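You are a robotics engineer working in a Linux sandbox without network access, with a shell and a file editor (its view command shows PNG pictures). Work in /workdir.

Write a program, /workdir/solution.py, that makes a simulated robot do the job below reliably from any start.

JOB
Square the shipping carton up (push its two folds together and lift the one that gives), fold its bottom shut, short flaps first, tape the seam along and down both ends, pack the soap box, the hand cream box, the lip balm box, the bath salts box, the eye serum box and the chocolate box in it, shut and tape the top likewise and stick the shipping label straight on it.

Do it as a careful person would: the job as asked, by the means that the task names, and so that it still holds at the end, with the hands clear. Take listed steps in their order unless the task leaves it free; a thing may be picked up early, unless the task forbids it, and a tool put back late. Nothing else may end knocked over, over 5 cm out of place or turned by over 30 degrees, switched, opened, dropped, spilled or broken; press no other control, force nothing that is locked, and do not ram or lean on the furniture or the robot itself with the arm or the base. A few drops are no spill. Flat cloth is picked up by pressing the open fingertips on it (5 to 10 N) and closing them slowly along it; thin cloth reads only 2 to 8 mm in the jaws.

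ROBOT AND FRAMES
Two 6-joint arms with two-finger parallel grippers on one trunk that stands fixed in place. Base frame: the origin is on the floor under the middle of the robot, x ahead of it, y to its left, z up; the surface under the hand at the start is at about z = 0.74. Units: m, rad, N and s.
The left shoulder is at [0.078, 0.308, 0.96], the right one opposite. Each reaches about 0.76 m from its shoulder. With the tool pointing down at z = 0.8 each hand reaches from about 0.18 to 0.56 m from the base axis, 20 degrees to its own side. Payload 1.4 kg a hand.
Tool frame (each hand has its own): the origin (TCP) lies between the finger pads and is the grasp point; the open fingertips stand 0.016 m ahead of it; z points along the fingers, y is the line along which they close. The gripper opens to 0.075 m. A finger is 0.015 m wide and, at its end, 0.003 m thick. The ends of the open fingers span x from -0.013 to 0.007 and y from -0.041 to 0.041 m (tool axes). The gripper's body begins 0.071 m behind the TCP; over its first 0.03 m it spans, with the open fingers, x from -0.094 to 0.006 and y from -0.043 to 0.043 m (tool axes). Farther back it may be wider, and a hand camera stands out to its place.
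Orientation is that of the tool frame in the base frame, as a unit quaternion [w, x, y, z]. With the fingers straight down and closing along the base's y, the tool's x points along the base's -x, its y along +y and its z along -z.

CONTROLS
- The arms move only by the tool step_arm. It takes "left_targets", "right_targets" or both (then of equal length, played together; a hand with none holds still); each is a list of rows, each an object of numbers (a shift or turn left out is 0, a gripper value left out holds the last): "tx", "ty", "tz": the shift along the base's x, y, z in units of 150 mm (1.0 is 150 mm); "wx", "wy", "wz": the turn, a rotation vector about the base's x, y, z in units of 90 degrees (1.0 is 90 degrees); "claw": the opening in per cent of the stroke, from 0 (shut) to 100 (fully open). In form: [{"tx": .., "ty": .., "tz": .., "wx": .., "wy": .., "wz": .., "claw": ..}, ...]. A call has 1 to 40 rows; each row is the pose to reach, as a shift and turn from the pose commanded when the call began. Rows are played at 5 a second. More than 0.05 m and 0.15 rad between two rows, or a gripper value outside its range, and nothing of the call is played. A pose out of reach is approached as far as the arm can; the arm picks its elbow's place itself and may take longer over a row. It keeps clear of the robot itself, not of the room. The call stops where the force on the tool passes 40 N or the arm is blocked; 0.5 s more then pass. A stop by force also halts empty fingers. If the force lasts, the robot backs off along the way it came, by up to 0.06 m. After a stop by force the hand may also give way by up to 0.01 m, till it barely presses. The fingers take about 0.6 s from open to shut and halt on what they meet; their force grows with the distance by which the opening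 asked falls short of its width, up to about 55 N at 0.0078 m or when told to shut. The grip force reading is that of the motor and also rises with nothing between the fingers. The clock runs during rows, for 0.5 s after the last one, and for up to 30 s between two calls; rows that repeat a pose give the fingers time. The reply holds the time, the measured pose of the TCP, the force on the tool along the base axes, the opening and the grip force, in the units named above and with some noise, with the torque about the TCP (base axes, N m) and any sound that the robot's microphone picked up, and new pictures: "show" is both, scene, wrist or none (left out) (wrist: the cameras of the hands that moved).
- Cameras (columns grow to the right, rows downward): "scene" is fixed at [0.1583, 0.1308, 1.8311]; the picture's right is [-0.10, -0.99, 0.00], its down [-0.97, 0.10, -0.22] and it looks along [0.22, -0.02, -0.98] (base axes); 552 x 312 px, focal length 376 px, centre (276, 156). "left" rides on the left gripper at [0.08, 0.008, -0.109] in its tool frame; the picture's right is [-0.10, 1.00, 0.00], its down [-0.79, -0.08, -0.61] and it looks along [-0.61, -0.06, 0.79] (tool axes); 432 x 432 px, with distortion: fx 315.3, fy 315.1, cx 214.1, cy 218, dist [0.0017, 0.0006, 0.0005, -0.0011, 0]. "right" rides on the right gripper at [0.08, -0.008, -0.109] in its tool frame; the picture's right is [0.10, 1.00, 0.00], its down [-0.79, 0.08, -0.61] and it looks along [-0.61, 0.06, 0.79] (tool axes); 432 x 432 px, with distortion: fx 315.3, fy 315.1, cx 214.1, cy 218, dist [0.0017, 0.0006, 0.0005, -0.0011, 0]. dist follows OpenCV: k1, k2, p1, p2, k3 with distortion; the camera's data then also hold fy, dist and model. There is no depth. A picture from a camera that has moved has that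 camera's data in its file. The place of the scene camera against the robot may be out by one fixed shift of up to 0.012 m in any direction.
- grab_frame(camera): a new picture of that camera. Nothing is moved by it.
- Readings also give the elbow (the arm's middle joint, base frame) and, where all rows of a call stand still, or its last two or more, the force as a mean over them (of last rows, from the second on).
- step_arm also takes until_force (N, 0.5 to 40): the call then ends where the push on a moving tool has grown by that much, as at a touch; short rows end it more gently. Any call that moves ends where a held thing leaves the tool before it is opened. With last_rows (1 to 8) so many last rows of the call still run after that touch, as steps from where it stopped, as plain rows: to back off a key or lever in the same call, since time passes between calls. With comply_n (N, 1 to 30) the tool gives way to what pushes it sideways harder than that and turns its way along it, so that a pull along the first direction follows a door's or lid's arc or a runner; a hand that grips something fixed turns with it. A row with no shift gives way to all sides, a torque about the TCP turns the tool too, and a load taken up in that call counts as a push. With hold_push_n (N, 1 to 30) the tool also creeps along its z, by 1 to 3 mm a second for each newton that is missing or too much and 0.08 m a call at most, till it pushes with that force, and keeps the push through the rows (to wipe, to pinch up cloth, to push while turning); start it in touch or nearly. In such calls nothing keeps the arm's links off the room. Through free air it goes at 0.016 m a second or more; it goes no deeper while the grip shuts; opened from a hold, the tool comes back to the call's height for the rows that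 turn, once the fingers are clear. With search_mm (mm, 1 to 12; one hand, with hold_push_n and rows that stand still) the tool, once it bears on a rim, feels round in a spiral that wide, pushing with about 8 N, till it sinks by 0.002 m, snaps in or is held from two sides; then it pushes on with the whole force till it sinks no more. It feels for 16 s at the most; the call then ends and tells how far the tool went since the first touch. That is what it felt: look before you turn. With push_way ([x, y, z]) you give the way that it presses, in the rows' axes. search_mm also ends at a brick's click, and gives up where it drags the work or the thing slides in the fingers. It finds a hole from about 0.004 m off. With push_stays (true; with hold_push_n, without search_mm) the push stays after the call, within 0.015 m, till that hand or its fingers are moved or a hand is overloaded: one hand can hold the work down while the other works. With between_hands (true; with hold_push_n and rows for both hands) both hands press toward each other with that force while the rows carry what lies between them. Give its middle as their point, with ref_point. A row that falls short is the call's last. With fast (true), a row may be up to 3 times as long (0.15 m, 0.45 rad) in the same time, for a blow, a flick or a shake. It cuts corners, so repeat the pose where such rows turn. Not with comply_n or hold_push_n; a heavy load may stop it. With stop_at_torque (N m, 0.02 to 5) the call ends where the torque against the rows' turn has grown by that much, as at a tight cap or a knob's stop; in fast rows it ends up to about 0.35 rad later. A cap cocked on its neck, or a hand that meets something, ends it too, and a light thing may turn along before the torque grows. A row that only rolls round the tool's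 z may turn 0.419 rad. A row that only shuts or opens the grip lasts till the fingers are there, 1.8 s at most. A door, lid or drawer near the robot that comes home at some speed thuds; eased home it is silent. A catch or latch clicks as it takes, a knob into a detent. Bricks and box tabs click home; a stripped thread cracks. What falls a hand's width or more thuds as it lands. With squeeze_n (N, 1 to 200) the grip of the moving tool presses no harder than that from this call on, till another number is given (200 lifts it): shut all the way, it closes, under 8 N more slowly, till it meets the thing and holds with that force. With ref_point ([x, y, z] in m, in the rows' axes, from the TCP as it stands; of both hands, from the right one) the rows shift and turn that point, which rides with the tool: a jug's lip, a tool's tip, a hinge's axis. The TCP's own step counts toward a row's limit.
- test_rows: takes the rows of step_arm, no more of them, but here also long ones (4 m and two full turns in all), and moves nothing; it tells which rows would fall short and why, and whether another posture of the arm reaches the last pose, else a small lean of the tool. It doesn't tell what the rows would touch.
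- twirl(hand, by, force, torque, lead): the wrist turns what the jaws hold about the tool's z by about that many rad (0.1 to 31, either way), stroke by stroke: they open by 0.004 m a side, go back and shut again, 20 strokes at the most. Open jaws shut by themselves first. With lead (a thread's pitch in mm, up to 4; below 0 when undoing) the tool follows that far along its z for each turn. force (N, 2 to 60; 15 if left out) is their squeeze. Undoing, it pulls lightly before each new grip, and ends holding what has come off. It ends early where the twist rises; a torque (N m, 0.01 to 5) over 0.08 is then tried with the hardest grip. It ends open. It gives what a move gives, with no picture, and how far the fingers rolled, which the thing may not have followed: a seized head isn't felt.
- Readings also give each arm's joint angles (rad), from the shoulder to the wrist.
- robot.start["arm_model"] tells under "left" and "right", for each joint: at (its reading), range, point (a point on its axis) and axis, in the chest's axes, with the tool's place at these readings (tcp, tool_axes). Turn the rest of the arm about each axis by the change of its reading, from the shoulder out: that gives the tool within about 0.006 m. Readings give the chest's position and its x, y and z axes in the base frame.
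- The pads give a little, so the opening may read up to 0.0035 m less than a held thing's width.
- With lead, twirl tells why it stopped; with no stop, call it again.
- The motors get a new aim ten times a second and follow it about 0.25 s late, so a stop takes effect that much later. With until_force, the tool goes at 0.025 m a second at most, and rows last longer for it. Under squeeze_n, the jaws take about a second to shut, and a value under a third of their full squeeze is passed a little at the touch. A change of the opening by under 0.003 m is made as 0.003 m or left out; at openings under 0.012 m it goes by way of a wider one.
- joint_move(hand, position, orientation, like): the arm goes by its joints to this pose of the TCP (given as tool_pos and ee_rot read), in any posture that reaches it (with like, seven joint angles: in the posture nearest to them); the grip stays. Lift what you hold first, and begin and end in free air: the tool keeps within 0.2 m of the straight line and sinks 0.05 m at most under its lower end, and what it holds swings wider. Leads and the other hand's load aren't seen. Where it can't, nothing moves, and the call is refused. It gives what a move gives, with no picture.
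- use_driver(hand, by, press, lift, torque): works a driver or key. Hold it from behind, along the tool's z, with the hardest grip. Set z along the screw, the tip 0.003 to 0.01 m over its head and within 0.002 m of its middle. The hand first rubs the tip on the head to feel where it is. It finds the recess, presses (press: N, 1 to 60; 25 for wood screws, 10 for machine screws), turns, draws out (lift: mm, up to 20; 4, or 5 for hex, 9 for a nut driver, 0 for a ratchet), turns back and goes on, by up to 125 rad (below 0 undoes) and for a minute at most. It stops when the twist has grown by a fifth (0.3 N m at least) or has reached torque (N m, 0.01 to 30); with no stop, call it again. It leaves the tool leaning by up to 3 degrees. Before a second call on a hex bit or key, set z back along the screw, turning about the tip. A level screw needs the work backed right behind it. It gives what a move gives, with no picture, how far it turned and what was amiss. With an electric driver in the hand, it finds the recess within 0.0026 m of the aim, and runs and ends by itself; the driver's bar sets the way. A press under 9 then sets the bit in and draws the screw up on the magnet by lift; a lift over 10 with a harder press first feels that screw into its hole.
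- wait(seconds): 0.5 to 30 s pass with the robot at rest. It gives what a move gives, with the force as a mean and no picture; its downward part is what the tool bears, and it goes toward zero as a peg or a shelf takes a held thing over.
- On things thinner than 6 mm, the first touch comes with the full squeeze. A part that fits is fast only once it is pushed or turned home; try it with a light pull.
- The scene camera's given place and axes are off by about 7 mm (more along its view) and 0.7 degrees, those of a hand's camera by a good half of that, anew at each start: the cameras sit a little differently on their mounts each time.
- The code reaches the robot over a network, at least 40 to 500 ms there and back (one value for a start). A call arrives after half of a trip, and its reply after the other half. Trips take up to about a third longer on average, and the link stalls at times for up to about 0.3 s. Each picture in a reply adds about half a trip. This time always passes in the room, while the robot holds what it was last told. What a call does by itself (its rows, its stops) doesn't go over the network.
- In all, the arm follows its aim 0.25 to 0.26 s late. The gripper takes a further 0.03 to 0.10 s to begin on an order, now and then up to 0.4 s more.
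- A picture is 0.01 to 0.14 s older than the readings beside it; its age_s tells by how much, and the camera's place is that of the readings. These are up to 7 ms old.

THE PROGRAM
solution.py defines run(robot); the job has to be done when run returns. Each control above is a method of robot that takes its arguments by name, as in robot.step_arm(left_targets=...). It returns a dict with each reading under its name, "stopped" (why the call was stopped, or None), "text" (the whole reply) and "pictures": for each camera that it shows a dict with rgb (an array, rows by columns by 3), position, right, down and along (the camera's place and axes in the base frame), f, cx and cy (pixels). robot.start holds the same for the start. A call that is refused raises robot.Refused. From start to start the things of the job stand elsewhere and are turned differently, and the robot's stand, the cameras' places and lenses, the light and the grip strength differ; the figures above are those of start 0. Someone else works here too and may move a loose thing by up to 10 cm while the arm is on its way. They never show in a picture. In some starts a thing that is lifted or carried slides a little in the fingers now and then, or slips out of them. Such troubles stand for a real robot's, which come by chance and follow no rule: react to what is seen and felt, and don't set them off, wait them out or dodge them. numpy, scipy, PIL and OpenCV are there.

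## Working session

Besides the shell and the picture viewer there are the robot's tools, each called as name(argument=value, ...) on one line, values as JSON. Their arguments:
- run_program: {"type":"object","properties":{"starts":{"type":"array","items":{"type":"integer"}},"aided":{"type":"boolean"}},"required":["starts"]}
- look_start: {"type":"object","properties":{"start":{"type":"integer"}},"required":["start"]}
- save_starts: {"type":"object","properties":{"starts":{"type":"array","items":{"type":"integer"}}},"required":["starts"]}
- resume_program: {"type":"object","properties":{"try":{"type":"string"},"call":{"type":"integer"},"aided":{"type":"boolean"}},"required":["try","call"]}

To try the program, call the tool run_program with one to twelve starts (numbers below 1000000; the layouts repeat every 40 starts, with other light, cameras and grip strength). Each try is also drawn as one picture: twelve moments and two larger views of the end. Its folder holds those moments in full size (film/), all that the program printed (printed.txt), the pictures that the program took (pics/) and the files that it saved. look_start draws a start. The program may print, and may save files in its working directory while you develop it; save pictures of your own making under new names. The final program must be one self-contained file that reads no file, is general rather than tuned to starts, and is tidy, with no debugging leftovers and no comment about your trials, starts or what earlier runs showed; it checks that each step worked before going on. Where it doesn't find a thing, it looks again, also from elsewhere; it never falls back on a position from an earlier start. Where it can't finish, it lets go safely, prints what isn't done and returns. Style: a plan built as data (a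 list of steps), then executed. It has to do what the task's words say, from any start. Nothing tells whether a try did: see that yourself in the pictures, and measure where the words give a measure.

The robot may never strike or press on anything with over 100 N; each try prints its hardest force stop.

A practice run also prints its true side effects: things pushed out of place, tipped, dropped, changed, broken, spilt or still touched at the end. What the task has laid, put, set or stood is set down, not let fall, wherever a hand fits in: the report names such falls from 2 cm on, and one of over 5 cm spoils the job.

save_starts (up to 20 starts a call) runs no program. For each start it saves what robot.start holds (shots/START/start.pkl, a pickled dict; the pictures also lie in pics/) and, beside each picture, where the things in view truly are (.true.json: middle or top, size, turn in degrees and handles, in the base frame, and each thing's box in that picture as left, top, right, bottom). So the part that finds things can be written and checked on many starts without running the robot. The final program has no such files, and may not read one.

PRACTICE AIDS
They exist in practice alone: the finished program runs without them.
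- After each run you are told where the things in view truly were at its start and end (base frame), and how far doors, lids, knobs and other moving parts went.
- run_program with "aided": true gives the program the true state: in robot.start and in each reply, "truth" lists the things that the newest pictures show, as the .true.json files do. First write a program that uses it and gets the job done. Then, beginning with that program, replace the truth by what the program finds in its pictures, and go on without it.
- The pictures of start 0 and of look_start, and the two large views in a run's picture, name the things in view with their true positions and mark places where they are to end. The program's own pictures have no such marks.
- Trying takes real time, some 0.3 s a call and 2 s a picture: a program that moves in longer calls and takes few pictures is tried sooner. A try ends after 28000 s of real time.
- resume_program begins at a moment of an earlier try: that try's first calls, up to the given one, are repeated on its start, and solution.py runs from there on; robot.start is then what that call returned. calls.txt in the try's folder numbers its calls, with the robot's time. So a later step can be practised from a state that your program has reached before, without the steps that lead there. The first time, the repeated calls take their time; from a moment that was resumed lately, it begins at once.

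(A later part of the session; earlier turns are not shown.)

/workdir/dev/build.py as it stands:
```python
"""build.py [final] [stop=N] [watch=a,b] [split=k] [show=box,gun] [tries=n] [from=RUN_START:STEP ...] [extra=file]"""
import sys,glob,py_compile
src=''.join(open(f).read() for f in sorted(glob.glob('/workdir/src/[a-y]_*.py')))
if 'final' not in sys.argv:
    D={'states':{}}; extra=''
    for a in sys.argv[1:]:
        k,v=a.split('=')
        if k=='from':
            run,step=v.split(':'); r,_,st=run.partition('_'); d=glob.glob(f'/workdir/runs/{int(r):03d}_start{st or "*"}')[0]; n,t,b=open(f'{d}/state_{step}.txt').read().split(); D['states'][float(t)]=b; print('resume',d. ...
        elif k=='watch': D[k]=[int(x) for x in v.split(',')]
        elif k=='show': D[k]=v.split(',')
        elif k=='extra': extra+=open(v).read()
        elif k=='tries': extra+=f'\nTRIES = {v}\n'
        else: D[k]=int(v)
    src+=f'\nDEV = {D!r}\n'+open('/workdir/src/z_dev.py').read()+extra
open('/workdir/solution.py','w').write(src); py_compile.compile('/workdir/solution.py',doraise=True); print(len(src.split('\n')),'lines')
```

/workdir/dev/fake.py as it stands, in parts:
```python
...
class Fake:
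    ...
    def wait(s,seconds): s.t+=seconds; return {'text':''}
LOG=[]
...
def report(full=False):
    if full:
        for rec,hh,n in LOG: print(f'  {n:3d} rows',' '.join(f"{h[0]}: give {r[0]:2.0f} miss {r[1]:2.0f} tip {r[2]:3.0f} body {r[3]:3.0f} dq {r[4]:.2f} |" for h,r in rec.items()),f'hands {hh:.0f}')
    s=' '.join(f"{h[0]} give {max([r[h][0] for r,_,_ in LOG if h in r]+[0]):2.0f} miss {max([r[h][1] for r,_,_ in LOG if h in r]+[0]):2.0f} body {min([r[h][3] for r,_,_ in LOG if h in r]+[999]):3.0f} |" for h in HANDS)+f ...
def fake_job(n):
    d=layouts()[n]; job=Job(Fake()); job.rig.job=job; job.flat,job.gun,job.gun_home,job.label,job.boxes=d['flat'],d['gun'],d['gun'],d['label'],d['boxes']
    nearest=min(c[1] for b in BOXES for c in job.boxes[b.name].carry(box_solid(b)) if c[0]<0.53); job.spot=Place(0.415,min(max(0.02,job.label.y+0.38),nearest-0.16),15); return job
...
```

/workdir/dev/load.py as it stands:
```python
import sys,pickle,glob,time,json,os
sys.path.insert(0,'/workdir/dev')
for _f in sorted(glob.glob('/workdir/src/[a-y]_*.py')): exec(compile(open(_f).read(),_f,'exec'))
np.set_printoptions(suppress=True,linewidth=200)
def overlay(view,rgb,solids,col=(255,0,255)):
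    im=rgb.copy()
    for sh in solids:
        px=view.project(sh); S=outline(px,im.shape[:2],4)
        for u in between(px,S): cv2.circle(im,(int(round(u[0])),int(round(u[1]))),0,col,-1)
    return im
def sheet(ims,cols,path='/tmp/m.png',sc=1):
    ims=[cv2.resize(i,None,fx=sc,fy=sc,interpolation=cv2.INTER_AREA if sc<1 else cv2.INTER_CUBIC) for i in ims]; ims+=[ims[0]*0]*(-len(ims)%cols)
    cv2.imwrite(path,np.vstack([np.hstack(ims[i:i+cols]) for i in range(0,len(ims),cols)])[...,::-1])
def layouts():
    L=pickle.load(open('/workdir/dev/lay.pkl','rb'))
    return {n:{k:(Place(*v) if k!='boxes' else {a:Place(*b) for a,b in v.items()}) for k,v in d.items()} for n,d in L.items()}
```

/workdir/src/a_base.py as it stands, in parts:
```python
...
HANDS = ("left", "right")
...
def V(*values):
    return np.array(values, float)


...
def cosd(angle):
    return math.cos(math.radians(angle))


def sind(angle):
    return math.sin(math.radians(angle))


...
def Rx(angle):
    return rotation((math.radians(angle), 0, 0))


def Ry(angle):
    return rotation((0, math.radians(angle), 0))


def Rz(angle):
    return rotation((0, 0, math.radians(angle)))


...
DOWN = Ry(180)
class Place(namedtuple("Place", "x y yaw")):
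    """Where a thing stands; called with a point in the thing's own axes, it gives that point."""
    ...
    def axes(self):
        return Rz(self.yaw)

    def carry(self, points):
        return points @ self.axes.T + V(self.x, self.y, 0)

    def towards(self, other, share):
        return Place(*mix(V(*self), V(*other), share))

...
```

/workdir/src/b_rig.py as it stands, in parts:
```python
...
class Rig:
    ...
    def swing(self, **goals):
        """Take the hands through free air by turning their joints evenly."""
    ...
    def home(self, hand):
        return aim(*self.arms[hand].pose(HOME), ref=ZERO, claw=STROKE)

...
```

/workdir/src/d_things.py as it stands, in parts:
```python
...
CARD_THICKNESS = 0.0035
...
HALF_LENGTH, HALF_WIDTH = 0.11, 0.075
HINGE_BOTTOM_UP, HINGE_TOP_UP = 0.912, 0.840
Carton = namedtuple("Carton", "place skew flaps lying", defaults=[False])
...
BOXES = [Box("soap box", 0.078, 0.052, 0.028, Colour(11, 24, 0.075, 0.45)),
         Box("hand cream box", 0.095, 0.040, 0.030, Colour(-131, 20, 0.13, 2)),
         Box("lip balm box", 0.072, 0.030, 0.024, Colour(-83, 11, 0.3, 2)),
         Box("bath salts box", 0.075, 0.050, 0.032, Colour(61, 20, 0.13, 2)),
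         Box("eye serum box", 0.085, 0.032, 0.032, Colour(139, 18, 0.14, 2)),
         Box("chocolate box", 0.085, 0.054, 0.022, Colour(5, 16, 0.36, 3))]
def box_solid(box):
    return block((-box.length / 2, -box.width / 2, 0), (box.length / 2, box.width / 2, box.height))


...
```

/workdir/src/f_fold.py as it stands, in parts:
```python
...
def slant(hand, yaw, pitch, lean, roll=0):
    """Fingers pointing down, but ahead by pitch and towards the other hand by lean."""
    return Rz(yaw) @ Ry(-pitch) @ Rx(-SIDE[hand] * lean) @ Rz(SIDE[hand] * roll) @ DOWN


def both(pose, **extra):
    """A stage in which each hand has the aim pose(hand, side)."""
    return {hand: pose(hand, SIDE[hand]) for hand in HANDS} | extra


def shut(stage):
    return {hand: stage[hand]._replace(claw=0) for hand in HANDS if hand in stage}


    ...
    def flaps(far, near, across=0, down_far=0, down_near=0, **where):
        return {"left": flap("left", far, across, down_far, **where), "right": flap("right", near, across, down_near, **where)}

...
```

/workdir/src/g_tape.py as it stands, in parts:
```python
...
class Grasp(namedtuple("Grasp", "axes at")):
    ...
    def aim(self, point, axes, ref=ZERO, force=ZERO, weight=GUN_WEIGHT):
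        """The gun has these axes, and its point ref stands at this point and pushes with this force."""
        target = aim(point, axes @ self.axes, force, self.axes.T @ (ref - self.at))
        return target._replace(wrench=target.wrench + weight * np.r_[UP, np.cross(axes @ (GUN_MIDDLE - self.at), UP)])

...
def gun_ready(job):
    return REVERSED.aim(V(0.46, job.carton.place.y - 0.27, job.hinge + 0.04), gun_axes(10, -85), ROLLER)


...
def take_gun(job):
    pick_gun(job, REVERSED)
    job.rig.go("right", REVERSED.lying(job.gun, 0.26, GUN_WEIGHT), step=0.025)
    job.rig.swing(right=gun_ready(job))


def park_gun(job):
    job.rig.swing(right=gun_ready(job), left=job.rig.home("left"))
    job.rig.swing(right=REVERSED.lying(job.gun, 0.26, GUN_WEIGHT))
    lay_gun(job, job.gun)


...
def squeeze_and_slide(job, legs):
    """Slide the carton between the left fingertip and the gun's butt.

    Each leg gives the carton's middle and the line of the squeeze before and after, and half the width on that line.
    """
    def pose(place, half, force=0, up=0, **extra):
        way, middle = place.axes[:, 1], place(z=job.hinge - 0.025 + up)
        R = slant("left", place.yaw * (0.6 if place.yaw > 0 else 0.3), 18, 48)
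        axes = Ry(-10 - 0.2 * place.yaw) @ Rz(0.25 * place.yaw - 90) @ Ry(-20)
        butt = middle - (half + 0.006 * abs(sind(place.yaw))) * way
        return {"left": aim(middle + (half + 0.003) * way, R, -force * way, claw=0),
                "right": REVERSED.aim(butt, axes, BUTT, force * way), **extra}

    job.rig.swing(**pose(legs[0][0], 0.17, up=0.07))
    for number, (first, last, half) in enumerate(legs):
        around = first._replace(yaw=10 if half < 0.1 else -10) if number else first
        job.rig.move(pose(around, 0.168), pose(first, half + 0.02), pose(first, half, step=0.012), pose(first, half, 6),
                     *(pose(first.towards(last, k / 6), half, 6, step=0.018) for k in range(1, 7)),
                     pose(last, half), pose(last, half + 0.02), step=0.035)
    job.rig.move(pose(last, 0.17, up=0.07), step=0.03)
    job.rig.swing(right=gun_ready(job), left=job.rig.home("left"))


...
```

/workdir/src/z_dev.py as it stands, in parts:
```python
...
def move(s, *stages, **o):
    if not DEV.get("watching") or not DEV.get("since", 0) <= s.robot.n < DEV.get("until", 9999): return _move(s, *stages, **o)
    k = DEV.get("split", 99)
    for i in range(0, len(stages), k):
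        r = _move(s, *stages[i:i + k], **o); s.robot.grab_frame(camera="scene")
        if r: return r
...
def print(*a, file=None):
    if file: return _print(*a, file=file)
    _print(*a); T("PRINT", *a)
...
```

```bash
cd /workdir; cut -c1-170 runs/073_start8/trace.txt | sed 's/ op0//g' | head -130
```

```text
==== 6 turn the tape gun round
[78] t=207 | l [0.178 0.221 1.074] e[2 0 2] r0 F[ 1 -1  0] op75 
[79] t=211 | r [ 0.377 -0.072  0.961] e[ 1 -1  2] r1 F[-0 -0 -1] op75 
[80] right t=211 C[0.335, 0.092, 0.864] y-67 t90 in[0.406, 0.122, 0.906] gun[0.488, -0.124, 0.769] y-3.0 t0 Bb52.2 Fb51.6 Ft0.6 Rb87.7 Rt-0 Rw90.8
    fit [ 0.487 -0.123 -2.945] share 1.00 n 89
[81] t=214 | r [ 0.393 -0.136  0.893] e[ 1  0 -2] r1 F[3 1 0] op60 
[82] t=216 | r [ 0.415 -0.136  0.769] e[1 1 3] r0 F[-1  0  0] op60 
[83] t=217 | r [ 0.415 -0.137  0.766] e[1 1 3] r0 F[-0 -0 -0] op60 
[84] t=219 | r [ 0.414 -0.138  0.765] e[0 1 2] r0 F[ 0 -0  2] op22 
[85] t=221 | r [ 0.413 -0.138  0.803] e[-2 -1 -3] r1 F[ 2  1 -6] op22 
[86] t=223 | r [ 0.375 -0.114  0.864] e[ 2  0 -2] r1 F[ 0  0 -5] op22 
[87] t=226 | r [ 0.381 -0.114  0.781] e[ 8 -0 15] r3 F[0 1 9] op22 
[88] t=228 | r [ 0.377 -0.112  0.773] e[4 2 7] r1 F[0 0 0] op60 
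[89] t=230 | r [ 0.358 -0.101  0.891] e[ 2 -1 -3] r1 F[-0 -1 -1] op60 
==== 7 take the tape gun
[90] t=234 | r [ 0.336 -0.088  0.959] e[-1 -0  1] r1 F[-1 -2 -1] op75 
[91] right t=234 C[0.335, 0.092, 0.864] y-67 t90 in[0.406, 0.122, 0.906] gun[0.456, -0.16, 0.769] y-35.0 t0 Bb52.2 Fb51.6 Ft0.6 Rb87.7 Rt-0 Rw90.8
    fit [  0.454  -0.158 -35.314] share 1.00 n 103
[92] t=239 | r [ 0.376 -0.125  0.894] e[-0  1  0] r0 F[0 0 1] op60 
[93] t=242 | r [ 0.394 -0.137  0.769] e[-0  2  3] r0 F[-0 -1  0] op60 
[94] t=243 | r [ 0.395 -0.139  0.766] e[0 1 3] r0 F[0 2 0] op60 
[95] t=245 | r [ 0.394 -0.139  0.765] e[-0  2  1] r0 F[-1 -0  1] op22 
[96] t=246 | r [ 0.393 -0.14   0.803] e[-2 -2 -3] r1 F[ 2 -0 -5] op22 
[97] t=249 | r [ 0.394 -0.139  1.027] e[ 0 -0  1] r0 F[-2 -2 -6] op22 
[98] t=254 | r [ 0.458 -0.145  0.952] e[-2  3  0] r1 F[ 3  1 -2] op22 
==== 8 set the carton right
==== 9 tape the bottom from one end
[99] t=258 | l [0.372 0.197 0.989] e[-3  0 -2] r0 F[-2  0 -1] op48 | r [ 0.472 -0.04   0.92 ] e[0 0 4] r0 F[ 1  1 -2] op22 
[100] t=262 | l [0.38 0.17 0.91] e[-6  1 -7] r2 F[-0  3 22] op48 | r [ 0.463 -0.014  0.858] e[2 3 0] r1 F[ 1 -0 -2] op22 
[101] NOTE ['heard: rip']
[101] t=265 | r [0.446 0.008 0.904] e[-6  2 -3] r1 F[ 3 -5 -6] op22 
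[102] NOTE ['heard: rip, rip']
[102] t=270 | r [0.415 0.097 0.927] e[-7 16 -1] r3 F[-1 -3  2] op22 
[103] t=274 | l [0.297 0.39  0.975] e[ 0 -1 -0] r0 F[-2 -1 -2] op48 
[104] NOTE ['heard: rip, rip']
[104] t=278 | r [0.353 0.251 0.929] e[-1  1 -1] r0 F[ 0  4 -2] op22 
[105] t=279 | r [0.352 0.257 0.913] e[-1  5  5] r1 F[ 1  4 -2] op22 
[106] NOTE ['heard: snap']
[106] t=281 | r [0.353 0.261 0.907] e[ 0 10 10] r2 F[ 1  4 -2] op22 
[107] t=284 | r [0.445 0.03  1.001] e[3 0 6] r1 F[ 2  1 -3] op22 
[108] t=286 | r [ 0.462 -0.15   0.952] e[ 2 -3  0] r0 F[ 3  1 -2] op22 
==== 10 turn the carton round
[109] t=290 | l [0.341 0.283 0.959] e[ 0 -0  2] r0 F[ 0  1 -0] | r [ 0.472 -0.036  0.96 ] e[2 1 3] r5 F[-3 -4 -6] op22 GIVE4 
[110] t=295 | l [0.323 0.162 0.887] e[ 5 -0  0] r0 F[ 2  0 -1] | r [ 0.513 -0.029  0.897] e[ 0  2 10] r1 F[ 3  5 -1] op22 
[111] t=301 | l [0.357 0.134 0.899] e[14 -3 12] r3 F[ 5 -2 -1] | r [ 0.486 -0.005  0.885] e[-2  2 -2] r0 F[ 4  5 -4] op22 GIVE8 
[112] t=308 | l [0.382 0.196 0.885] e[ 3 -2 -2] r0 F[ 0 -2 -1] | r [ 0.45  -0.064  0.884] e[ 0  0 -3] r1 F[ 3  3 -4] op22 GIVE4 
[113] t=309 | l [0.371 0.232 0.952] e[ 1 -1 -5] r1 F[-1  0 -1] | r [ 0.457 -0.097  0.953] e[-3  3 -4] r1 F[-1  0 -5] op22 
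[114] t=315 | r [ 0.462 -0.148  0.954] e[ 2 -0  2] r0 F[ 2  0 -2] op22 | l [0.179 0.219 1.071] e[ 3 -1 -1] r0 F[ 0  0 -0] op75 
[115] t=319 | l [0.275 0.179 1.111] e[-2  0 -2] r1 F[ 1  1 -1] op75 
[116] left t=319 C[0.18, 0.151, 0.818] y-90 t65 in[0.231, 0.151, 0.889] gun[0.468, -0.205, 1.089] y86.0 t91 Bb90 Bw89.3 Fb90.2 Lb89.9 Lw90.7 Rb89.9
[117] t=321 | l [0.353 0.209 1.076] e[-0  1 -1] r1 F[-3 -0 -3] op75 
[118] left t=321 C[0.18, 0.151, 0.818] y-90 t65 in[0.231, 0.151, 0.889] gun[0.468, -0.205, 1.089] y87.0 t91 Bb90 Bw89.4 Fb90.2 Lb89.9 Lw90.6 Rb89.9
    fit [ 0.251  0.185 -1.794  0.828 90.    90.77  90.    87.946] share 0.28 n 50
    fit [ 0.251  0.178 -1.781  0.524 90.    89.961 90.    84.649] share 0.36 n 58
[119] t=326 | l [0.219 0.126 1.107] e[ 0 -2  0] r1 F[ 1 -1  1] op75 
[120] left t=326 C[0.18, 0.151, 0.818] y-90 t65 in[0.231, 0.151, 0.889] gun[0.467, -0.205, 1.089] y87.0 t91 Bb90 Bw89.4 Fb90.2 Lb89.9 Rb89.9 Rw90.6
    fit [ 0.245  0.155 -7.606 -0.561 90.    87.868 93.649 90.   ] share 0.32 n 83
    fit [ 0.239  0.177  5.913 -0.134 90.    90.09  90.    90.   ] share 0.15 n 38
PRINT turn the carton round: the carton does not stand as it should
PRINT FAILED 10 turn the carton round
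```

```bash
cd /workdir; python3 dev/build.py from=73:10 tries=1 show=gun watch=10 split=2 stop=11; ls runs/073_start8/film
```

```text
resume 073_start8 call 108
1452 lines
00_161s.png
01_170s.png
02_182s.png
03_204s.png
04_216s.png
05_228s.png
06_242s.png
07_254s.png
08_270s.png
09_301s.png
10_319s.png
11_326s.png
```

View /workdir/runs/073_start8/film.png

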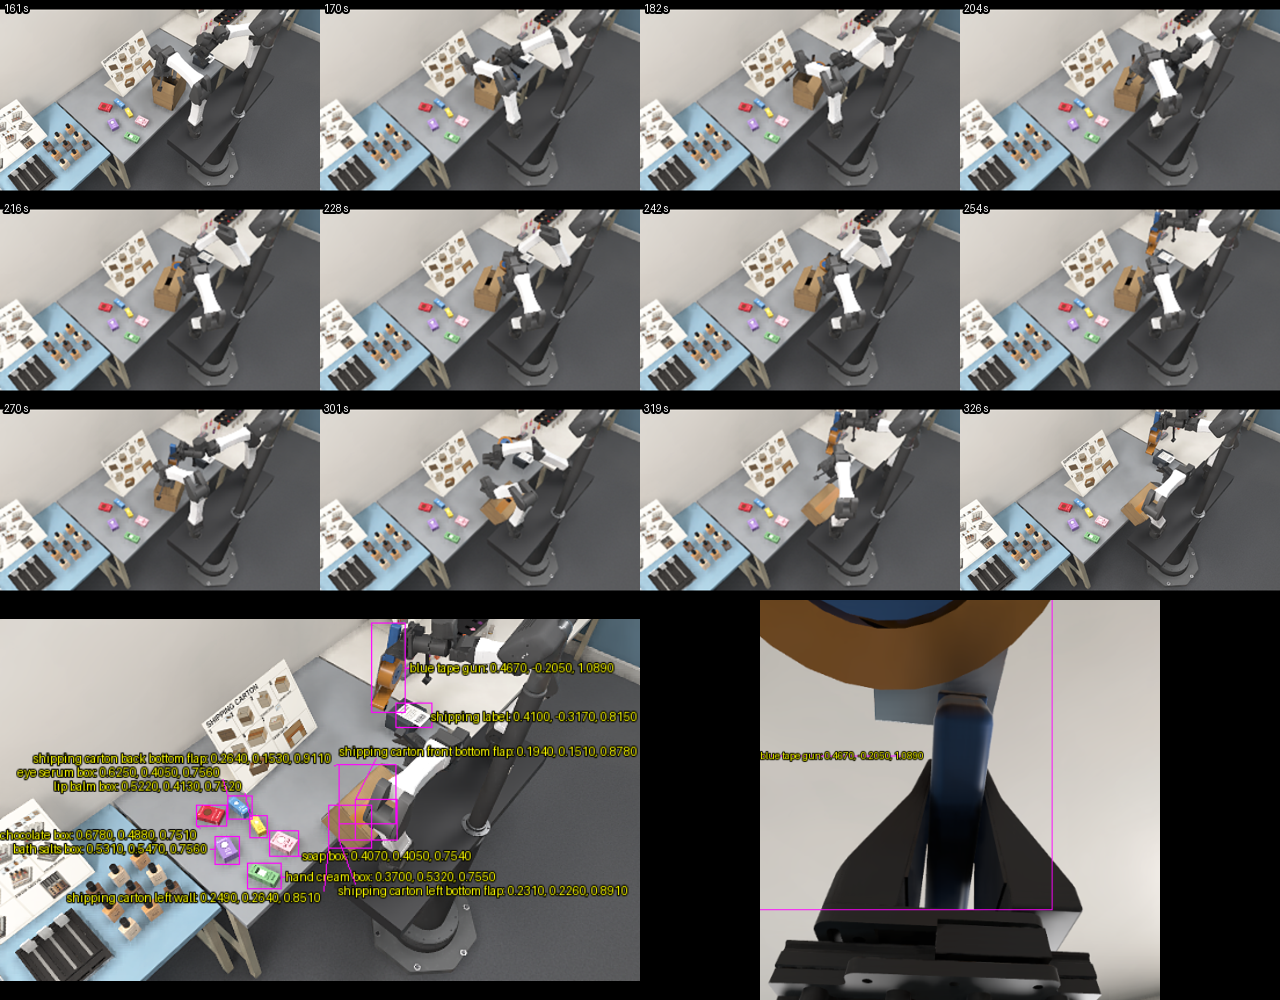

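resume_program(try="073_start8", call=108, aided=true)

```text
start 8: the program ran to its end; ended at 349 s after 46 calls; force stops 0; side effects: order box is still touched; order gun is still touched; picture: runs/074_start8/film.png
truly, at the start (base frame, m): shipping carton middle [0.471, 0.225, 0.742], turned -83.0 degrees; soap box middle [0.407, 0.404, 0.754], turned -78.0 degrees; hand cream box middle [0.37, 0.532, 0.755], turned -74.0 degrees; lip balm box middle [0.522, 0.413, 0.752], turned -108.0 degrees; bath salts box middle [0.531, 0.547, 0.756], turned -106.0 degrees; eye serum box middle [0.625, 0.405, 0.756], turned -90.0 degrees; chocolate box middle [0.678, 0.488, 0.751], turned -66.0 degrees; shipping label middle [0.41, -0.317, 0.815], turned -89.0 degrees; shipping carton back bottom flap middle [0.404, 0.066, 0.751], turned to 0.0 degrees (shut 90.0, open 0.0); shipping carton left bottom flap middle [0.385, 0.25, 0.748], turned to 0.0 degrees (shut 90.0, open 0.0); shipping carton front bottom flap middle [0.386, 0.215, 0.742], turned to 0.0 degrees (shut 90.0, open 0.0); shipping carton back wall middle [0.49, 0.077, 0.751], turned to 178.0 degrees (shut 90.0, open 0.0); shipping carton left wall middle [0.467, 0.26, 0.748], turned to 2.0 degrees (shut 90.0, open 0.0); blue tape gun middle [0.485, -0.108, 0.769], turned 0.0 degrees; shipping carton left top flap middle [0.549, 0.27, 0.748], turned to 0.0 degrees (shut 90.0, open 0.0); shipping carton back top flap middle [0.575, 0.087, 0.751], turned to 0.0 degrees (shut 90.0, open 0.0)
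truly, at the end (base frame, m): shipping carton middle [0.182, 0.151, 0.822], turned -87.0 degrees; soap box middle [0.407, 0.405, 0.754], turned -77.0 degrees; hand cream box middle [0.37, 0.532, 0.755], turned -74.0 degrees; lip balm box middle [0.522, 0.413, 0.752], turned -108.0 degrees; bath salts box middle [0.531, 0.547, 0.756], turned -106.0 degrees; eye serum box middle [0.625, 0.405, 0.756], turned -90.0 degrees; chocolate box middle [0.678, 0.488, 0.751], turned -66.0 degrees; shipping label middle [0.41, -0.317, 0.815], turned -89.0 degrees; blue tape gun middle [0.468, -0.205, 1.09], turned 88.0 degrees; shipping carton back bottom flap middle [0.269, 0.158, 0.912], turned to 89.8 degrees (shut 90.0, open 0.0); shipping carton right bottom flap middle [0.238, 0.082, 0.895], turned to 89.8 degrees (shut 90.0, open 0.0); shipping carton front bottom flap middle [0.198, 0.153, 0.881], turned to 90.1 degrees (shut 90.0, open 0.0); shipping carton left bottom flap middle [0.232, 0.229, 0.892], turned to 89.8 degrees (shut 90.0, open 0.0); shipping carton back wall middle [0.323, 0.16, 0.883], turned to 89.4 degrees (shut 90.0, open 0.0); shipping carton right wall middle [0.258, 0.044, 0.855], turned to 90.6 degrees (shut 90.0, open 0.0); shipping carton left wall middle [0.248, 0.267, 0.85], turned to 90.6 degrees (shut 90.0, open 0.0)
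truly, parts that move: shipping carton back bottom flap turns from 90 (shut) to 0 (open) degrees: 0 at the start, 0 to 90.3 on the way, 89.8 at the end; shipping carton left bottom flap turns from 90 (shut) to 0 (open) degrees: 0 at the start, 0 to 90.1 on the way, 89.8 at the end; shipping carton front bottom flap turns from 90 (shut) to 0 (open) degrees: 0 at the start, 0 to 90.3 on the way, 90.1 at the end; shipping carton back wall turns from 90 (shut) to 0 (open) degrees: 178 at the start, 89.2 to 178 on the way, 89.4 at the end; shipping carton left wall turns from 90 (shut) to 0 (open) degrees: 2 at the start, 2 to 90.8 on the way, 90.6 at the end; shipping carton left top flap turns from 90 (shut) to 0 (open) degrees: 0 at the start, 0 to 0.3 on the way, 0.3 at the end; shipping carton back top flap turns from 90 (shut) to 0 (open) degrees: 0 at the start, 0 to 0.5 on the way, 0.5 at the end; shipping carton right bottom flap turns from 90 (shut) to 0 (open) degrees: 87.7 at the start, 87.7 to 90.1 on the way, 89.8 at the end
turn the carton round: the carton does not stand as it should
FAILED 10 turn the carton round
```

```bash
cd /workdir; cut -c1-150 runs/074_start8/trace.txt | sed 's/ op0//g; s/ Bb.*//' | head -40
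```

```text
==== 10 turn the carton round
[109] t=290 | l [0.34  0.283 0.958] e[ 0 -0  1] r1 F[-1 -1 -2] | r [ 0.472 -0.036  0.96 ] e[2 1 3] r5 F[-2 -3 -5] op22 GIVE4 
[110] t=292 | l [0.353 0.249 0.887] e[-0  0 -0] r0 F[ 1  1 -0] | r [ 0.458 -0.004  0.892] e[ 1 -1  5] r1 F[-4 -4 -6] op22 
[111] scene t=292 C[0.334, 0.096, 0.864] y-68 t90 in[0.405, 0.125, 0.906] gun[0.476, -0.145, 0.951] y-90.0 t25
[112] t=294 | l [0.363 0.232 0.887] e[1 1 0] r0 F[-1  8  0] | r [0.459 0.019 0.895] e[10  4  8] r4 F[ 4 -4 -2] op22 
[113] scene t=294 C[0.34, 0.097, 0.864] y-67 t90 in[0.411, 0.127, 0.906] gun[0.477, -0.129, 0.949] y-91.0 t25
[114] t=296 | l [0.36  0.212 0.888] e[9 7 1] r2 F[-2  8  1] | r [0.466 0.004 0.894] e[-1  1  7] r1 F[  0 -10  -3] op22 
[115] scene t=296 C[0.343, 0.077, 0.864] y-64 t90 in[0.412, 0.11, 0.906] gun[0.488, -0.141, 0.956] y-89.0 t27
[116] t=298 | l [0.353 0.186 0.888] e[12  9  1] r2 F[-3 10  3] | r [ 0.481 -0.01   0.895] e[-2 -2  8] r1 F[ 2 -7 -1] op22 
[117] scene t=298 C[0.35, 0.049, 0.864] y-58 t90 in[0.416, 0.09, 0.906] gun[0.506, -0.153, 0.961] y-87.0 t28
[118] t=300 | l [0.348 0.158 0.889] e[15 10  2] r3 F[-2  8  2] | r [ 0.496 -0.024  0.896] e[-2 -7  9] r1 F[ 9 -2  0] op22 
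[119] scene t=300 C[0.359, 0.022, 0.864] y-52 t90 in[0.42, 0.069, 0.906] gun[0.523, -0.165, 0.965] y-86.0 t30 Fb90.3 Lb90 Lt0 Lw90.7 Rb90 Rw90.6
[120] t=302 | l [0.321 0.162 0.885] e[ 2 -0 -2] r0 F[ 1 -1 -2] | r [ 0.509 -0.029  0.897] e[-4  3 10] r1 F[ 3  4 -1] op22 
[121] scene t=302 C[0.366, 0.018, 0.865] y-50 t90 in[0.425, 0.067, 0.907] gun[0.535, -0.165, 0.963] y-85.0 t30 Fb90.3 Lb90 Lt0 Lw90.6 Rb90 Rw90.6
[122] t=305 | l [0.486 0.138 0.891] e[-0  1  4] r1 F[-4 -0 -0] | r [ 0.343 -0.008  0.886] e[ 1 -2 -1] r5 F[ 1  2 -4] op22 GIVE6 
[123] scene t=305 C[0.26, 0.103, 0.859] y-83 t88 in[0.334, 0.113, 0.904] gun[0.333, -0.156, 0.926] y-101.0 t15
[124] t=307 | l [0.448 0.106 0.892] e[-25 -18   5] r7 F[3 0 0] | r [0.382 0.034 0.891] e[26 26  4] r15 F[-2 -1 -4] op22 GIVE8 
[125] scene t=307 C[0.266, 0.132, 0.859] y-79 t88 in[0.339, 0.147, 0.904] gun[0.366, -0.118, 0.913] y-103.0 t11
[126] t=309 | l [0.423 0.122 0.895] e[-13 -23   8] r6 F[ 2  0 -1] | r [0.406 0.02  0.889] e[11 31  2] r9 F[-2 -2 -4] op22 GIVE4 
[127] scene t=309 C[0.259, 0.134, 0.859] y-79 t88 in[0.333, 0.148, 0.904] gun[0.405, -0.13, 0.922] y-97.0 t15
[128] t=311 | l [0.399 0.128 0.901] e[  5 -16  14] r5 F[ 0  0 -1] | r [0.427 0.018 0.887] e[-9 29  0] r6 F[-4 -3 -4] op22 
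[129] scene t=311 C[0.237, 0.135, 0.853] y-80 t81 in[0.305, 0.148, 0.906] gun[0.445, -0.128, 0.93] y-90.0 t19
[130] t=313 | l [0.38  0.114 0.91 ] e[23 -9 23] r6 F[2 0 1] | r [0.452 0.03  0.884] e[-21  23  -3] r5 F[-3 -3 -5] op22 
[131] scene t=313 C[0.178, 0.145, 0.82] y-90 t66 in[0.232, 0.145, 0.889] gun[0.489, -0.111, 0.939] y-83.0 t24
[132] t=315 | l [0.359 0.135 0.899] e[15 -2 12] r4 F[ 4 -2  0] | r [ 0.484 -0.006  0.882] e[-3  1 -5] r1 F[ 3  3 -4] op22 
[133] scene t=315 C[0.187, 0.146, 0.822] y-86 t63 in[0.236, 0.151, 0.894] gun[0.511, -0.144, 0.945] y-86.0 t29
[134] t=318 | l [0.514 0.162 0.889] e[ 3 -1  2] r1 F[ 3 -0 -0] | r [ 0.317 -0.03   0.889] e[-1  2  2] r3 F[-2 -2 -4] op22 GIVE3 
[135] scene t=318 C[0.185, 0.149, 0.823] y-86 t67 in[0.239, 0.155, 0.892] gun[0.306, -0.175, 0.935] y-102.0 t16
[136] t=320 | l [0.474 0.129 0.89 ] e[-24 -20   3] r7 F[-2  0 -0] | r [0.354 0.007 0.891] e[23 24  4] r10 F[-3 -3 -4] op22 GIVE4 
[137] scene t=320 C[0.185, 0.149, 0.823] y-86 t67 in[0.238, 0.155, 0.892] gun[0.337, -0.141, 0.922] y-103.0 t12
[138] t=322 | l [0.444 0.148 0.894] e[-20 -23   7] r7 F[ 4  0 -2] | r [ 0.381 -0.008  0.888] e[15 31  1] r8 F[ 0  1 -4] op22 
[139] scene t=322 C[0.185, 0.149, 0.823] y-86 t67 in[0.238, 0.155, 0.892] gun[0.374, -0.158, 0.923] y-100.0 t14
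[140] t=325 | l [0.416 0.159 0.896] e[-10 -23   9] r5 F[ 1 -0  0] | r [ 0.41  -0.015  0.891] e[ 5 33  4] r7 F[ 3  4 -3] op22 
[141] scene t=325 C[0.185, 0.15, 0.823] y-86 t67 in[0.238, 0.155, 0.892] gun[0.417, -0.164, 0.927] y-95.0 t16
[142] t=327 | l [0.386 0.163 0.899] e[  1 -16  12] r5 F[ 4  0 -0] | r [ 0.437 -0.014  0.889] e[-8 31  2] r6 F[-1 -1 -4] op22 
[143] scene t=327 C[0.185, 0.15, 0.823] y-86 t67 in[0.238, 0.155, 0.892] gun[0.456, -0.161, 0.931] y-89.0 t19
[144] t=329 | l [0.38  0.196 0.886] e[ 0 -2 -1] r0 F[ 0 -1  0] | r [ 0.448 -0.063  0.884] e[-2  1 -3] r1 F[ 2  1 -4] op22 
[145] scene t=329 C[0.184, 0.15, 0.823] y-86 t67 in[0.238, 0.155, 0.892] gun[0.463, -0.205, 0.942] y-91.0 t23
[146] t=331 | l [0.37  0.235 0.953] e[-0  2 -4] r1 F[-0 -1 -2] | r [ 0.458 -0.097  0.954] e[-2  3 -3] r0 F[ 1 -0 -5] op22 
[147] scene t=331 C[0.184, 0.15, 0.823] y-87 t67 in[0.238, 0.155, 0.892] gun[0.473, -0.239, 1.012] y-91.0 t23
```

```bash
cd /workdir; python3 - <<'E'
p='src/g_tape.py'; s=open(p).read()
i=s.index("    job.rig.swing(**pose(legs[0][0], 0.17, up=0.07))"); j=s.index("    job.rig.swing(right=gun_ready(job), left=job.rig.home(\"left\"))\n\n\ndef shove")
s=s[:i]+'''    job.rig.swing(**pose(legs[0][0], 0.17, up=0.07))
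    for first, last, half in legs:
        job.rig.move(pose(first, half + 0.035, up=0.07), pose(first, half + 0.03, step=0.02),
                     pose(first, half, step=0.012), pose(first, half, 6),
                     *(pose(first.towards(last, k / 6), half, 6, step=0.018) for k in range(1, 7)),
                     pose(last, half), pose(last, half + 0.025), pose(last, half + 0.035, up=0.07), step=0.035)
'''+s[j:]
s=s.replace('''    job.rig.swing(right=gun_ready(job), left=job.rig.home("left"))


def shove''','''    job.rig.swing(right=gun_ready(job))


def shove''')
open(p,'w').write(s)
E
python3 dev/build.py from=73:10 tries=1 show=gun watch=10 split=99
```

```text
resume 073_start8 call 108
1451 lines
```

resume_program(try="073_start8", call=108, aided=true)

```text
start 8: the program ran to its end; ended at 375 s after 26 calls; force stops 0; side effects: none; picture: runs/075_start8/film.png
truly, at the start (base frame, m): shipping carton middle [0.471, 0.225, 0.742], turned -83.0 degrees; soap box middle [0.407, 0.404, 0.754], turned -78.0 degrees; hand cream box middle [0.37, 0.532, 0.755], turned -74.0 degrees; lip balm box middle [0.522, 0.413, 0.752], turned -108.0 degrees; bath salts box middle [0.531, 0.547, 0.756], turned -106.0 degrees; eye serum box middle [0.625, 0.405, 0.756], turned -90.0 degrees; chocolate box middle [0.678, 0.488, 0.751], turned -66.0 degrees; shipping label middle [0.41, -0.317, 0.815], turned -89.0 degrees; shipping carton back bottom flap middle [0.404, 0.066, 0.751], turned to 0.0 degrees (shut 90.0, open 0.0); shipping carton left bottom flap middle [0.385, 0.25, 0.748], turned to 0.0 degrees (shut 90.0, open 0.0); shipping carton front bottom flap middle [0.386, 0.215, 0.742], turned to 0.0 degrees (shut 90.0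, open 0.0); shipping carton back wall middle [0.49, 0.077, 0.751], turned to 178.0 degrees (shut 90.0, open 0.0); shipping carton left wall middle [0.467, 0.26, 0.748], turned to 2.0 degrees (shut 90.0, open 0.0); blue tape gun middle [0.485, -0.108, 0.769], turned 0.0 degrees; shipping carton left top flap middle [0.549, 0.27, 0.748], turned to 0.0 degrees (shut 90.0, open 0.0); shipping carton back top flap middle [0.575, 0.087, 0.751], turned to 0.0 degrees (shut 90.0, open 0.0)
truly, at the end (base frame, m): shipping carton middle [0.495, 0.1, 0.864], turned 104.0 degrees; soap box middle [0.407, 0.405, 0.754], turned -77.0 degrees; shipping carton inside top [0.421, 0.082, 0.906], turned 104.0 degrees; hand cream box middle [0.37, 0.532, 0.755], turned -74.0 degrees; lip balm box middle [0.522, 0.413, 0.752], turned -108.0 degrees; bath salts box middle [0.531, 0.547, 0.756], turned -106.0 degrees; eye serum box middle [0.625, 0.405, 0.756], turned -90.0 degrees; chocolate box middle [0.678, 0.488, 0.751], turned -66.0 degrees; shipping label middle [0.41, -0.317, 0.815], turned -89.0 degrees; shipping carton left wall middle [0.447, -0.028, 0.864], turned to 90.6 degrees (shut 90.0, open 0.0); shipping carton left bottom flap middle [0.438, 0.009, 0.908], turned to 90.0 degrees (shut 90.0, open 0.0); shipping carton left top flap middle [0.447, -0.028, 0.782], turned to 0.0 degrees (shut 90.0, open 0.0); blue tape gun middle [0.458, -0.155, 0.769], turned -34.0 degrees; shipping carton back wall middle [0.346, 0.062, 0.864], turned to 89.4 degrees (shut 90.0, open 0.0); shipping carton back bottom flap middle [0.384, 0.071, 0.912], turned to 90.3 degrees (shut 90.0, open 0.0); shipping carton back top flap middle [0.346, 0.061, 0.778], turned to -1.4 degrees (shut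 90.0, open 0.0)
truly, parts that move: shipping carton back bottom flap turns from 90 (shut) to 0 (open) degrees: 0 at the start, 0 to 90.3 on the way, 90.3 at the end; shipping carton left bottom flap turns from 90 (shut) to 0 (open) degrees: 0 at the start, 0 to 90 on the way, 90 at the end; shipping carton front bottom flap turns from 90 (shut) to 0 (open) degrees: 0 at the start, 0 to 90.3 on the way, 90.3 at the end; shipping carton back wall turns from 90 (shut) to 0 (open) degrees: 178 at the start, 89.3 to 178 on the way, 89.4 at the end; shipping carton left wall turns from 90 (shut) to 0 (open) degrees: 2 at the start, 2 to 90.7 on the way, 90.6 at the end; shipping carton left top flap turns from 90 (shut) to 0 (open) degrees: 0 at the start, 0 to 0 on the way, 0 at the end; shipping carton back top flap turns from 90 (shut) to 0 (open) degrees: 0 at the start, -1.9 to 0.2 on the way, -1.4 at the end; shipping carton right wall turns from 90 (shut) to 0 (open) degrees: 90.7 at the start, 90.6 to 90.7 on the way, 90.6 at the end
ok 134 375
```

```bash
cd /workdir; cut -c1-150 runs/075_start8/trace.txt | sed 's/ op0//g; s/ Bb.*//' | head -70
```

```text
==== 10 turn the carton round
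[109] t=290 | l [0.341 0.283 0.959] e[ 0 -0  2] r0 F[ 1  0 -0] | r [ 0.472 -0.036  0.96 ] e[2 1 3] r5 F[-3 -4 -6] op22 GIVE4 
[110] t=296 | l [0.306 0.172 0.953] e[-2 -1 -4] r1 F[ 1 -1 -1] | r [ 0.527 -0.038  0.951] e[ 4  4 -6] r3 F[ 4  3 -4] op22 GIVE6 
[111] scene t=296 C[0.366, 0.016, 0.864] y-50 t90 in[0.424, 0.066, 0.906] gun[0.553, -0.176, 1.014] y-86.0 t31
[112] t=304 | l [0.331 0.148 0.953] e[-1 -1 -4] r0 F[ 0 -0 -2] | r [ 0.495 -0.017  0.947] e[ -3   0 -10] r2 F[-2 -2 -4] op22 GIVE13 
[113] scene t=304 C[0.477, 0.011, 0.864] y33 t90 in[0.436, 0.076, 0.906] gun[0.523, -0.153, 1.01] y-85.0 t30
[114] t=312 | l [0.377 0.214 0.952] e[ 1  2 -5] r1 F[-3 -1 -1] GIVE3 | r [ 0.451 -0.077  0.953] e[-3  2 -4] r1 F[-1 -2 -6] op22 GIVE11 
[115] scene t=312 C[0.482, 0.082, 0.864] y102 t90 in[0.407, 0.066, 0.906] gun[0.467, -0.218, 1.011] y-90.0 t23
[116] t=318 | r [ 0.463 -0.147  0.953] e[3 0 1] r0 F[-0  1 -4] op22 
[117] t=324 | l [0.278 0.178 1.11 ] e[ 1 -1 -3] r1 F[-0 -0 -3] op75 
[118] left t=324 C[0.482, 0.082, 0.864] y102 t90 in[0.407, 0.066, 0.906] gun[0.47, -0.205, 1.088] y85.0 t91
[119] t=327 | l [0.353 0.21  1.077] e[-1  1 -0] r1 F[-3 -0 -3] op75 
[120] left t=327 C[0.482, 0.082, 0.864] y102 t90 in[0.407, 0.066, 0.906] gun[0.47, -0.205, 1.088] y85.0 t91
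    fit [ 0.408  0.063 12.529 -0.753 90.    89.573 95.493 87.661] share 0.72 n 221
==== 11 set the carton right
==== 12 tape the bottom from the other end
[121] t=329 | l [0.392 0.143 0.993] e[1 2 3] r1 F[1 0 1] op48 | r [ 0.448 -0.109  0.916] e[ 1 -1  0] r1 F[-0  1 -3] op22 
[122] t=334 | l [0.386 0.122 0.91 ] e[-11  10  -8] r4 F[-2  3 23] op48 | r [ 0.444 -0.084  0.859] e[ 3 -0  1] r1 F[ 0  1 -2] op22 
[123] NOTE ['heard: rip']
[123] t=336 | r [ 0.429 -0.057  0.906] e[-7  3 -2] r2 F[ 1 -6 -7] op22 
[124] NOTE ['heard: rip, rip']
[124] t=342 | r [0.417 0.036 0.926] e[-1 18 -1] r3 F[-1 -3  2] op22 
[125] t=346 | l [0.346 0.346 0.973] e[ 1 -0 -2] r0 F[0 1 0] op48 
[126] NOTE ['heard: rip, rip']
[126] t=350 | r [0.378 0.198 0.928] e[-0  2 -2] r0 F[ 1  3 -4] op22 
[127] NOTE ['heard: snap']
[127] t=351 | r [0.379 0.201 0.914] e[1 3 6] r1 F[-1  1 -3] op22 
[128] t=354 | r [ 0.434 -0.032  0.998] e[4 3 2] r0 F[ 2  1 -2] op22 
[129] t=357 | r [ 0.459 -0.206  0.953] e[-1  1  1] r0 F[ 2  0 -3] op22 
==== 13 lay the tape gun down
[130] t=362 | r [ 0.459 -0.207  0.953] e[-1  0  1] r0 F[ 1  1 -4] op22 | l [0.179 0.221 1.072] e[3 0 0] r0 F[ 1  1 -2] op75 
[131] t=367 | r [ 0.394 -0.138  1.027] e[-1  0  1] r1 F[-2 -1 -6] op22 
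[132] NOTE ['the right forearm leant on something, up to 8 N']
[132] t=371 | r [ 0.398 -0.129  0.775] e[4 9 9] r3 F[-0 -2 -0] op22 
[133] NOTE ['the right forearm leant on something, up to 10 N']
[133] t=373 | r [ 0.399 -0.132  0.773] e[5 6 7] r2 F[-1  0  1] op60 
[134] t=375 | r [ 0.376 -0.124  0.891] e[-0  1 -3] r0 F[ 0 -1 -1] op60 
PRINT ok 134 375
```

```bash
cd /workdir; ls runs/075_start8/film; python3 - <<'E'
from PIL import Image
import glob
fs=sorted(glob.glob('/workdir/runs/075_start8/film/*.png'))
print(Image.open(fs[0]).size)
E
```

```text
00_284s.png
01_296s.png
02_296s.png
03_304s.png
04_312s.png
05_312s.png
06_329s.png
07_329s.png
08_350s.png
09_371s.png
10_371s.png
11_375s.png
(640, 400)
```

View /workdir/runs/075_start8/film.png

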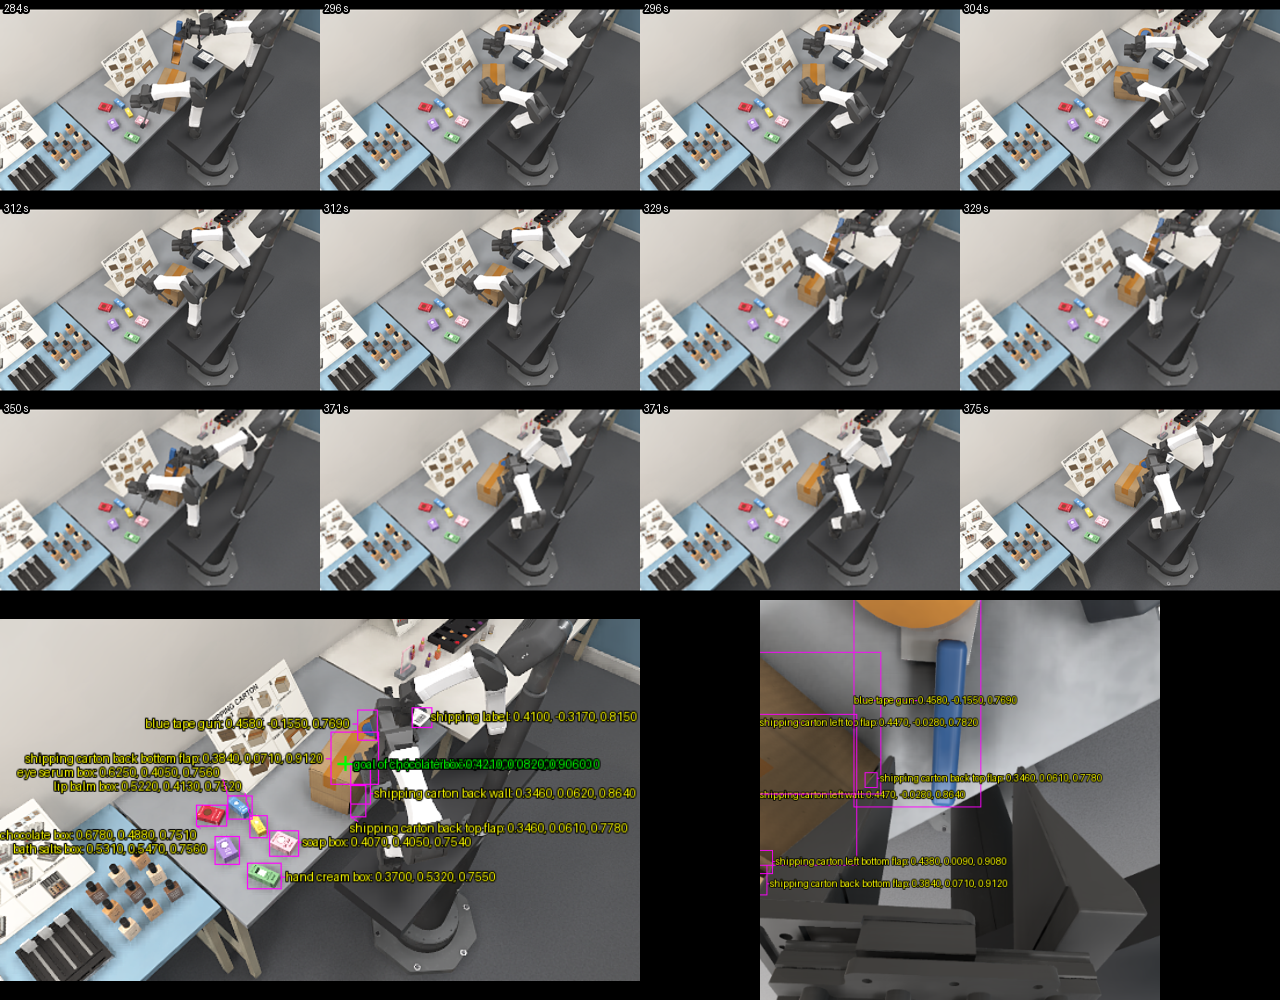

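```bash
cd /workdir
cat > src/h_turn.py <<'E'
# ---------------------------------------------------------------- turning the carton over

def turn_over(job):
    """Two quarter turns about the length: the open left fingers turn one end, the right fingertip is the pivot."""
    rig, half = job.rig, HALF_LENGTH + CARD_THICKNESS

    def pose(place, z, turn, force=0, out=0, **extra):
        way = place.axes[:, 1]
        R = place.axes @ Ry(turn - 232) @ Rx(-128) @ Rz(90) @ DOWN
        return {"left": aim(place(0, half + out, z), R, -force * way, V(0.007, 0, 0.016), 0.05),
                "right": aim(place(0, -half - 0.002 - out, z), slant("right", place.yaw, 20, 45), force * way, claw=0), **extra}

    first, middle, last = job.carton.place, job.spot._replace(yaw=6), job.spot._replace(yaw=10)
    rig.swing(**pose(first, 0.92, 0, out=0.06))
    for start, end, heights in ((first, middle, (0.845, 0.895, 0.8185)), (middle, last, (0.8185, 0.872, 0.811))):
        low, high, down = heights
        rig.move(pose(start, low, 0, out=0.02, step=0.03), pose(start, low, 0), pose(start, low, 0, 8, hold=2),
                 pose(start, low + 0.02, 0, 8),
                 *(pose(start.towards(end, share), z, 90 * share, 8, step=0.02) for share, z in
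                   ((0.15, high - 0.01), (0.35, high), (0.55, high), (0.8, high - 0.02), (1, down + 0.015))),
                 pose(end, down - 0.004, 90, 8, step=0.005), pose(end, down - 0.002, 90), pose(end, down, 90, out=0.02))
    rig.move(pose(last, 0.93, 62, out=0.07), step=0.03)
    job.hinge, job.carton = HINGE_TOP_UP, Carton(last, 0, (0, 0, 0, 0))
    look_at_carton(job)


def spread_short_flaps(job):
    """Bend the short top flaps outwards, so that a hand fits into the carton."""
    rig, place = job.rig, job.carton.place

    def pressed(angle, force, out=0, up=0, **extra):
        def pose(hand, side):
            rise, face = V(0, side * sind(angle), cosd(angle)), V(0, -side * cosd(angle), sind(angle))
            point = place(*(V(0, side * HALF_LENGTH, job.hinge + up) + 0.052 * rise + (0.004 + out) * face))
            return aim(point, slant(hand, place.yaw, 15, np.interp(angle, (60, 115), (14, 22))), -force * place.axes @ face)
        return both(pose, **extra)

    rig.swing(**shut(pressed(0, 0, 0.025, 0.06)))
    rig.move(pressed(0, 0, 0.02, step=0.02), pressed(0, 0),
             *(pressed(angle, force) for angle, force in ((10, 4), (30, 5), (60, 6), (90, 6), (115, 6))))
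    rig.wait(8)
    rig.move(pressed(115, 0), pressed(90, 0), pressed(60, 0), pressed(40, 0, 0.005), pressed(30, 0, 0.01, 0.04), step=0.015)


def short_flaps_spread(job):
    look_at_carton(job, (-66, -66, 0, 0))
    return max(job.carton.flaps[:2]) < -45


E
cat > /tmp/a.py <<'E'
exec(open('/workdir/dev/fake.py').read())
look_at_carton=lambda *a,**k:None
L=layouts()
print(' '.join(f"{n}:{d['label'].y:.2f}/{min(c[1] for b in BOXES for c in d['boxes'][b.name].carry(box_solid(b)) if c[0]<0.53):.2f}" for n,d in L.items()))
job=fake_job(8)
for x,y,yaw in ((0.415,-0.02,15),(0.415,0.02,15),(0.415,0.06,15),(0.415,0.1,15),(0.415,0.1,5),(0.44,0.1,15),(0.39,0.1,15),(0.44,0.06,15),(0.39,0.06,15)):
    job.hinge=0.912; job.carton=Carton(Place(x,y,yaw),0,(90,)*4); job.spot=Place(x,y,15); job.rig.swing(**{h:job.rig.home(h) for h in HANDS}); report(); turn_over(job); print(x,y,yaw,[ (round(r['left'][0]),round(r['right'][0])) for r,_,_ in LOG],report()); spread_short_flaps(job); print('      ',report())
E
python3 /tmp/a.py | sed 's/  */ /g'
```

```text
0:-0.37/0.31 1:-0.42/0.24 2:-0.46/0.22 3:-0.47/0.22 4:-0.36/0.34 5:-0.38/0.30 6:-0.37/0.29 7:-0.48/0.23 8:-0.32/0.37 9:-0.42/0.22 10:-0.53/-0.04 11:-0.49/0.26 12:-0.32/0.38 13:-0.41/0.28 14:-0.35/0.32 15:-0.52/0.15 16:-0.41/0.28 17:-0.52/0.15 18:-0.37/0.28 19:-0.41/0.28 20:-0.48/0.23 21:-0.46/0.23 22:-0.36/0.29 23:-0.51/0.18 24:-0.37/0.31 25:-0.41/0.28 26:-0.32/0.34 27:-0.47/0.23 28:-0.31/0.36 29:-0.37/0.31 30:-0.43/0.33 31:-0.46/0.20 32:-0.32/0.36 33:-0.42/0.28 34:-0.53/0.16 35:-0.36/0.27 36:-0.31/0.37 37:-0.41/0.22 38:-0.32/0.34 39:-0.46/0.23
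0.415 -0.02 15 [(0, 0), (0, 0), (0, 0), (0, 0)] l give 0 miss 0 body 34 | r give 0 miss 0 body 75 | hands 218
 l give 0 miss 0 body 74 | r give 0 miss 0 body 98 | hands 121
0.415 0.02 15 [(0, 0), (0, 0), (0, 0), (0, 0)] l give 0 miss 0 body 34 | r give 0 miss 0 body 75 | hands 218
 l give 0 miss 0 body 74 | r give 0 miss 0 body 98 | hands 123
0.415 0.06 15 [(0, 0), (0, 0), (0, 0), (0, 0)] l give 0 miss 0 body 34 | r give 0 miss 0 body 75 | hands 218
 l give 0 miss 0 body 74 | r give 0 miss 0 body 98 | hands 121
0.415 0.1 15 [(0, 0), (2, 0), (0, 0), (0, 0)] l give 2 miss 0 body 34 | r give 0 miss 0 body 75 | hands 218
 l give 0 miss 0 body 74 | r give 0 miss 0 body 98 | hands 123
0.415 0.1 5 [(0, 0), (2, 0), (0, 0), (0, 0)] l give 2 miss 0 body 46 | r give 0 miss 0 body 75 | hands 219
 l give 0 miss 0 body 74 | r give 0 miss 0 body 98 | hands 123
0.44 0.1 15 [(0, 0), (4, 0), (0, 0), (0, 0)] l give 4 miss 0 body 50 | r give 0 miss 0 body 75 | hands 218
 l give 0 miss 0 body 97 | r give 0 miss 0 body 98 | hands 123
0.39 0.1 15 [(0, 0), (4, 0), (0, 0), (0, 0)] l give 4 miss 0 body 26 | r give 0 miss 0 body 75 | hands 218
 l give 0 miss 0 body 50 | r give 0 miss 0 body 98 | hands 121
0.44 0.06 15 [(0, 0), (1, 0), (0, 0), (0, 0)] l give 1 miss 0 body 50 | r give 0 miss 0 body 75 | hands 218
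 l give 0 miss 0 body 97 | r give 0 miss 0 body 98 | hands 121
0.39 0.06 15 [(0, 0), (5, 0), (0, 0), (0, 0)] l give 5 miss 0 body 26 | r give 0 miss 0 body 75 | hands 218
 l give 0 miss 0 body 50 | r give 0 miss 0 body 98 | hands 123
```

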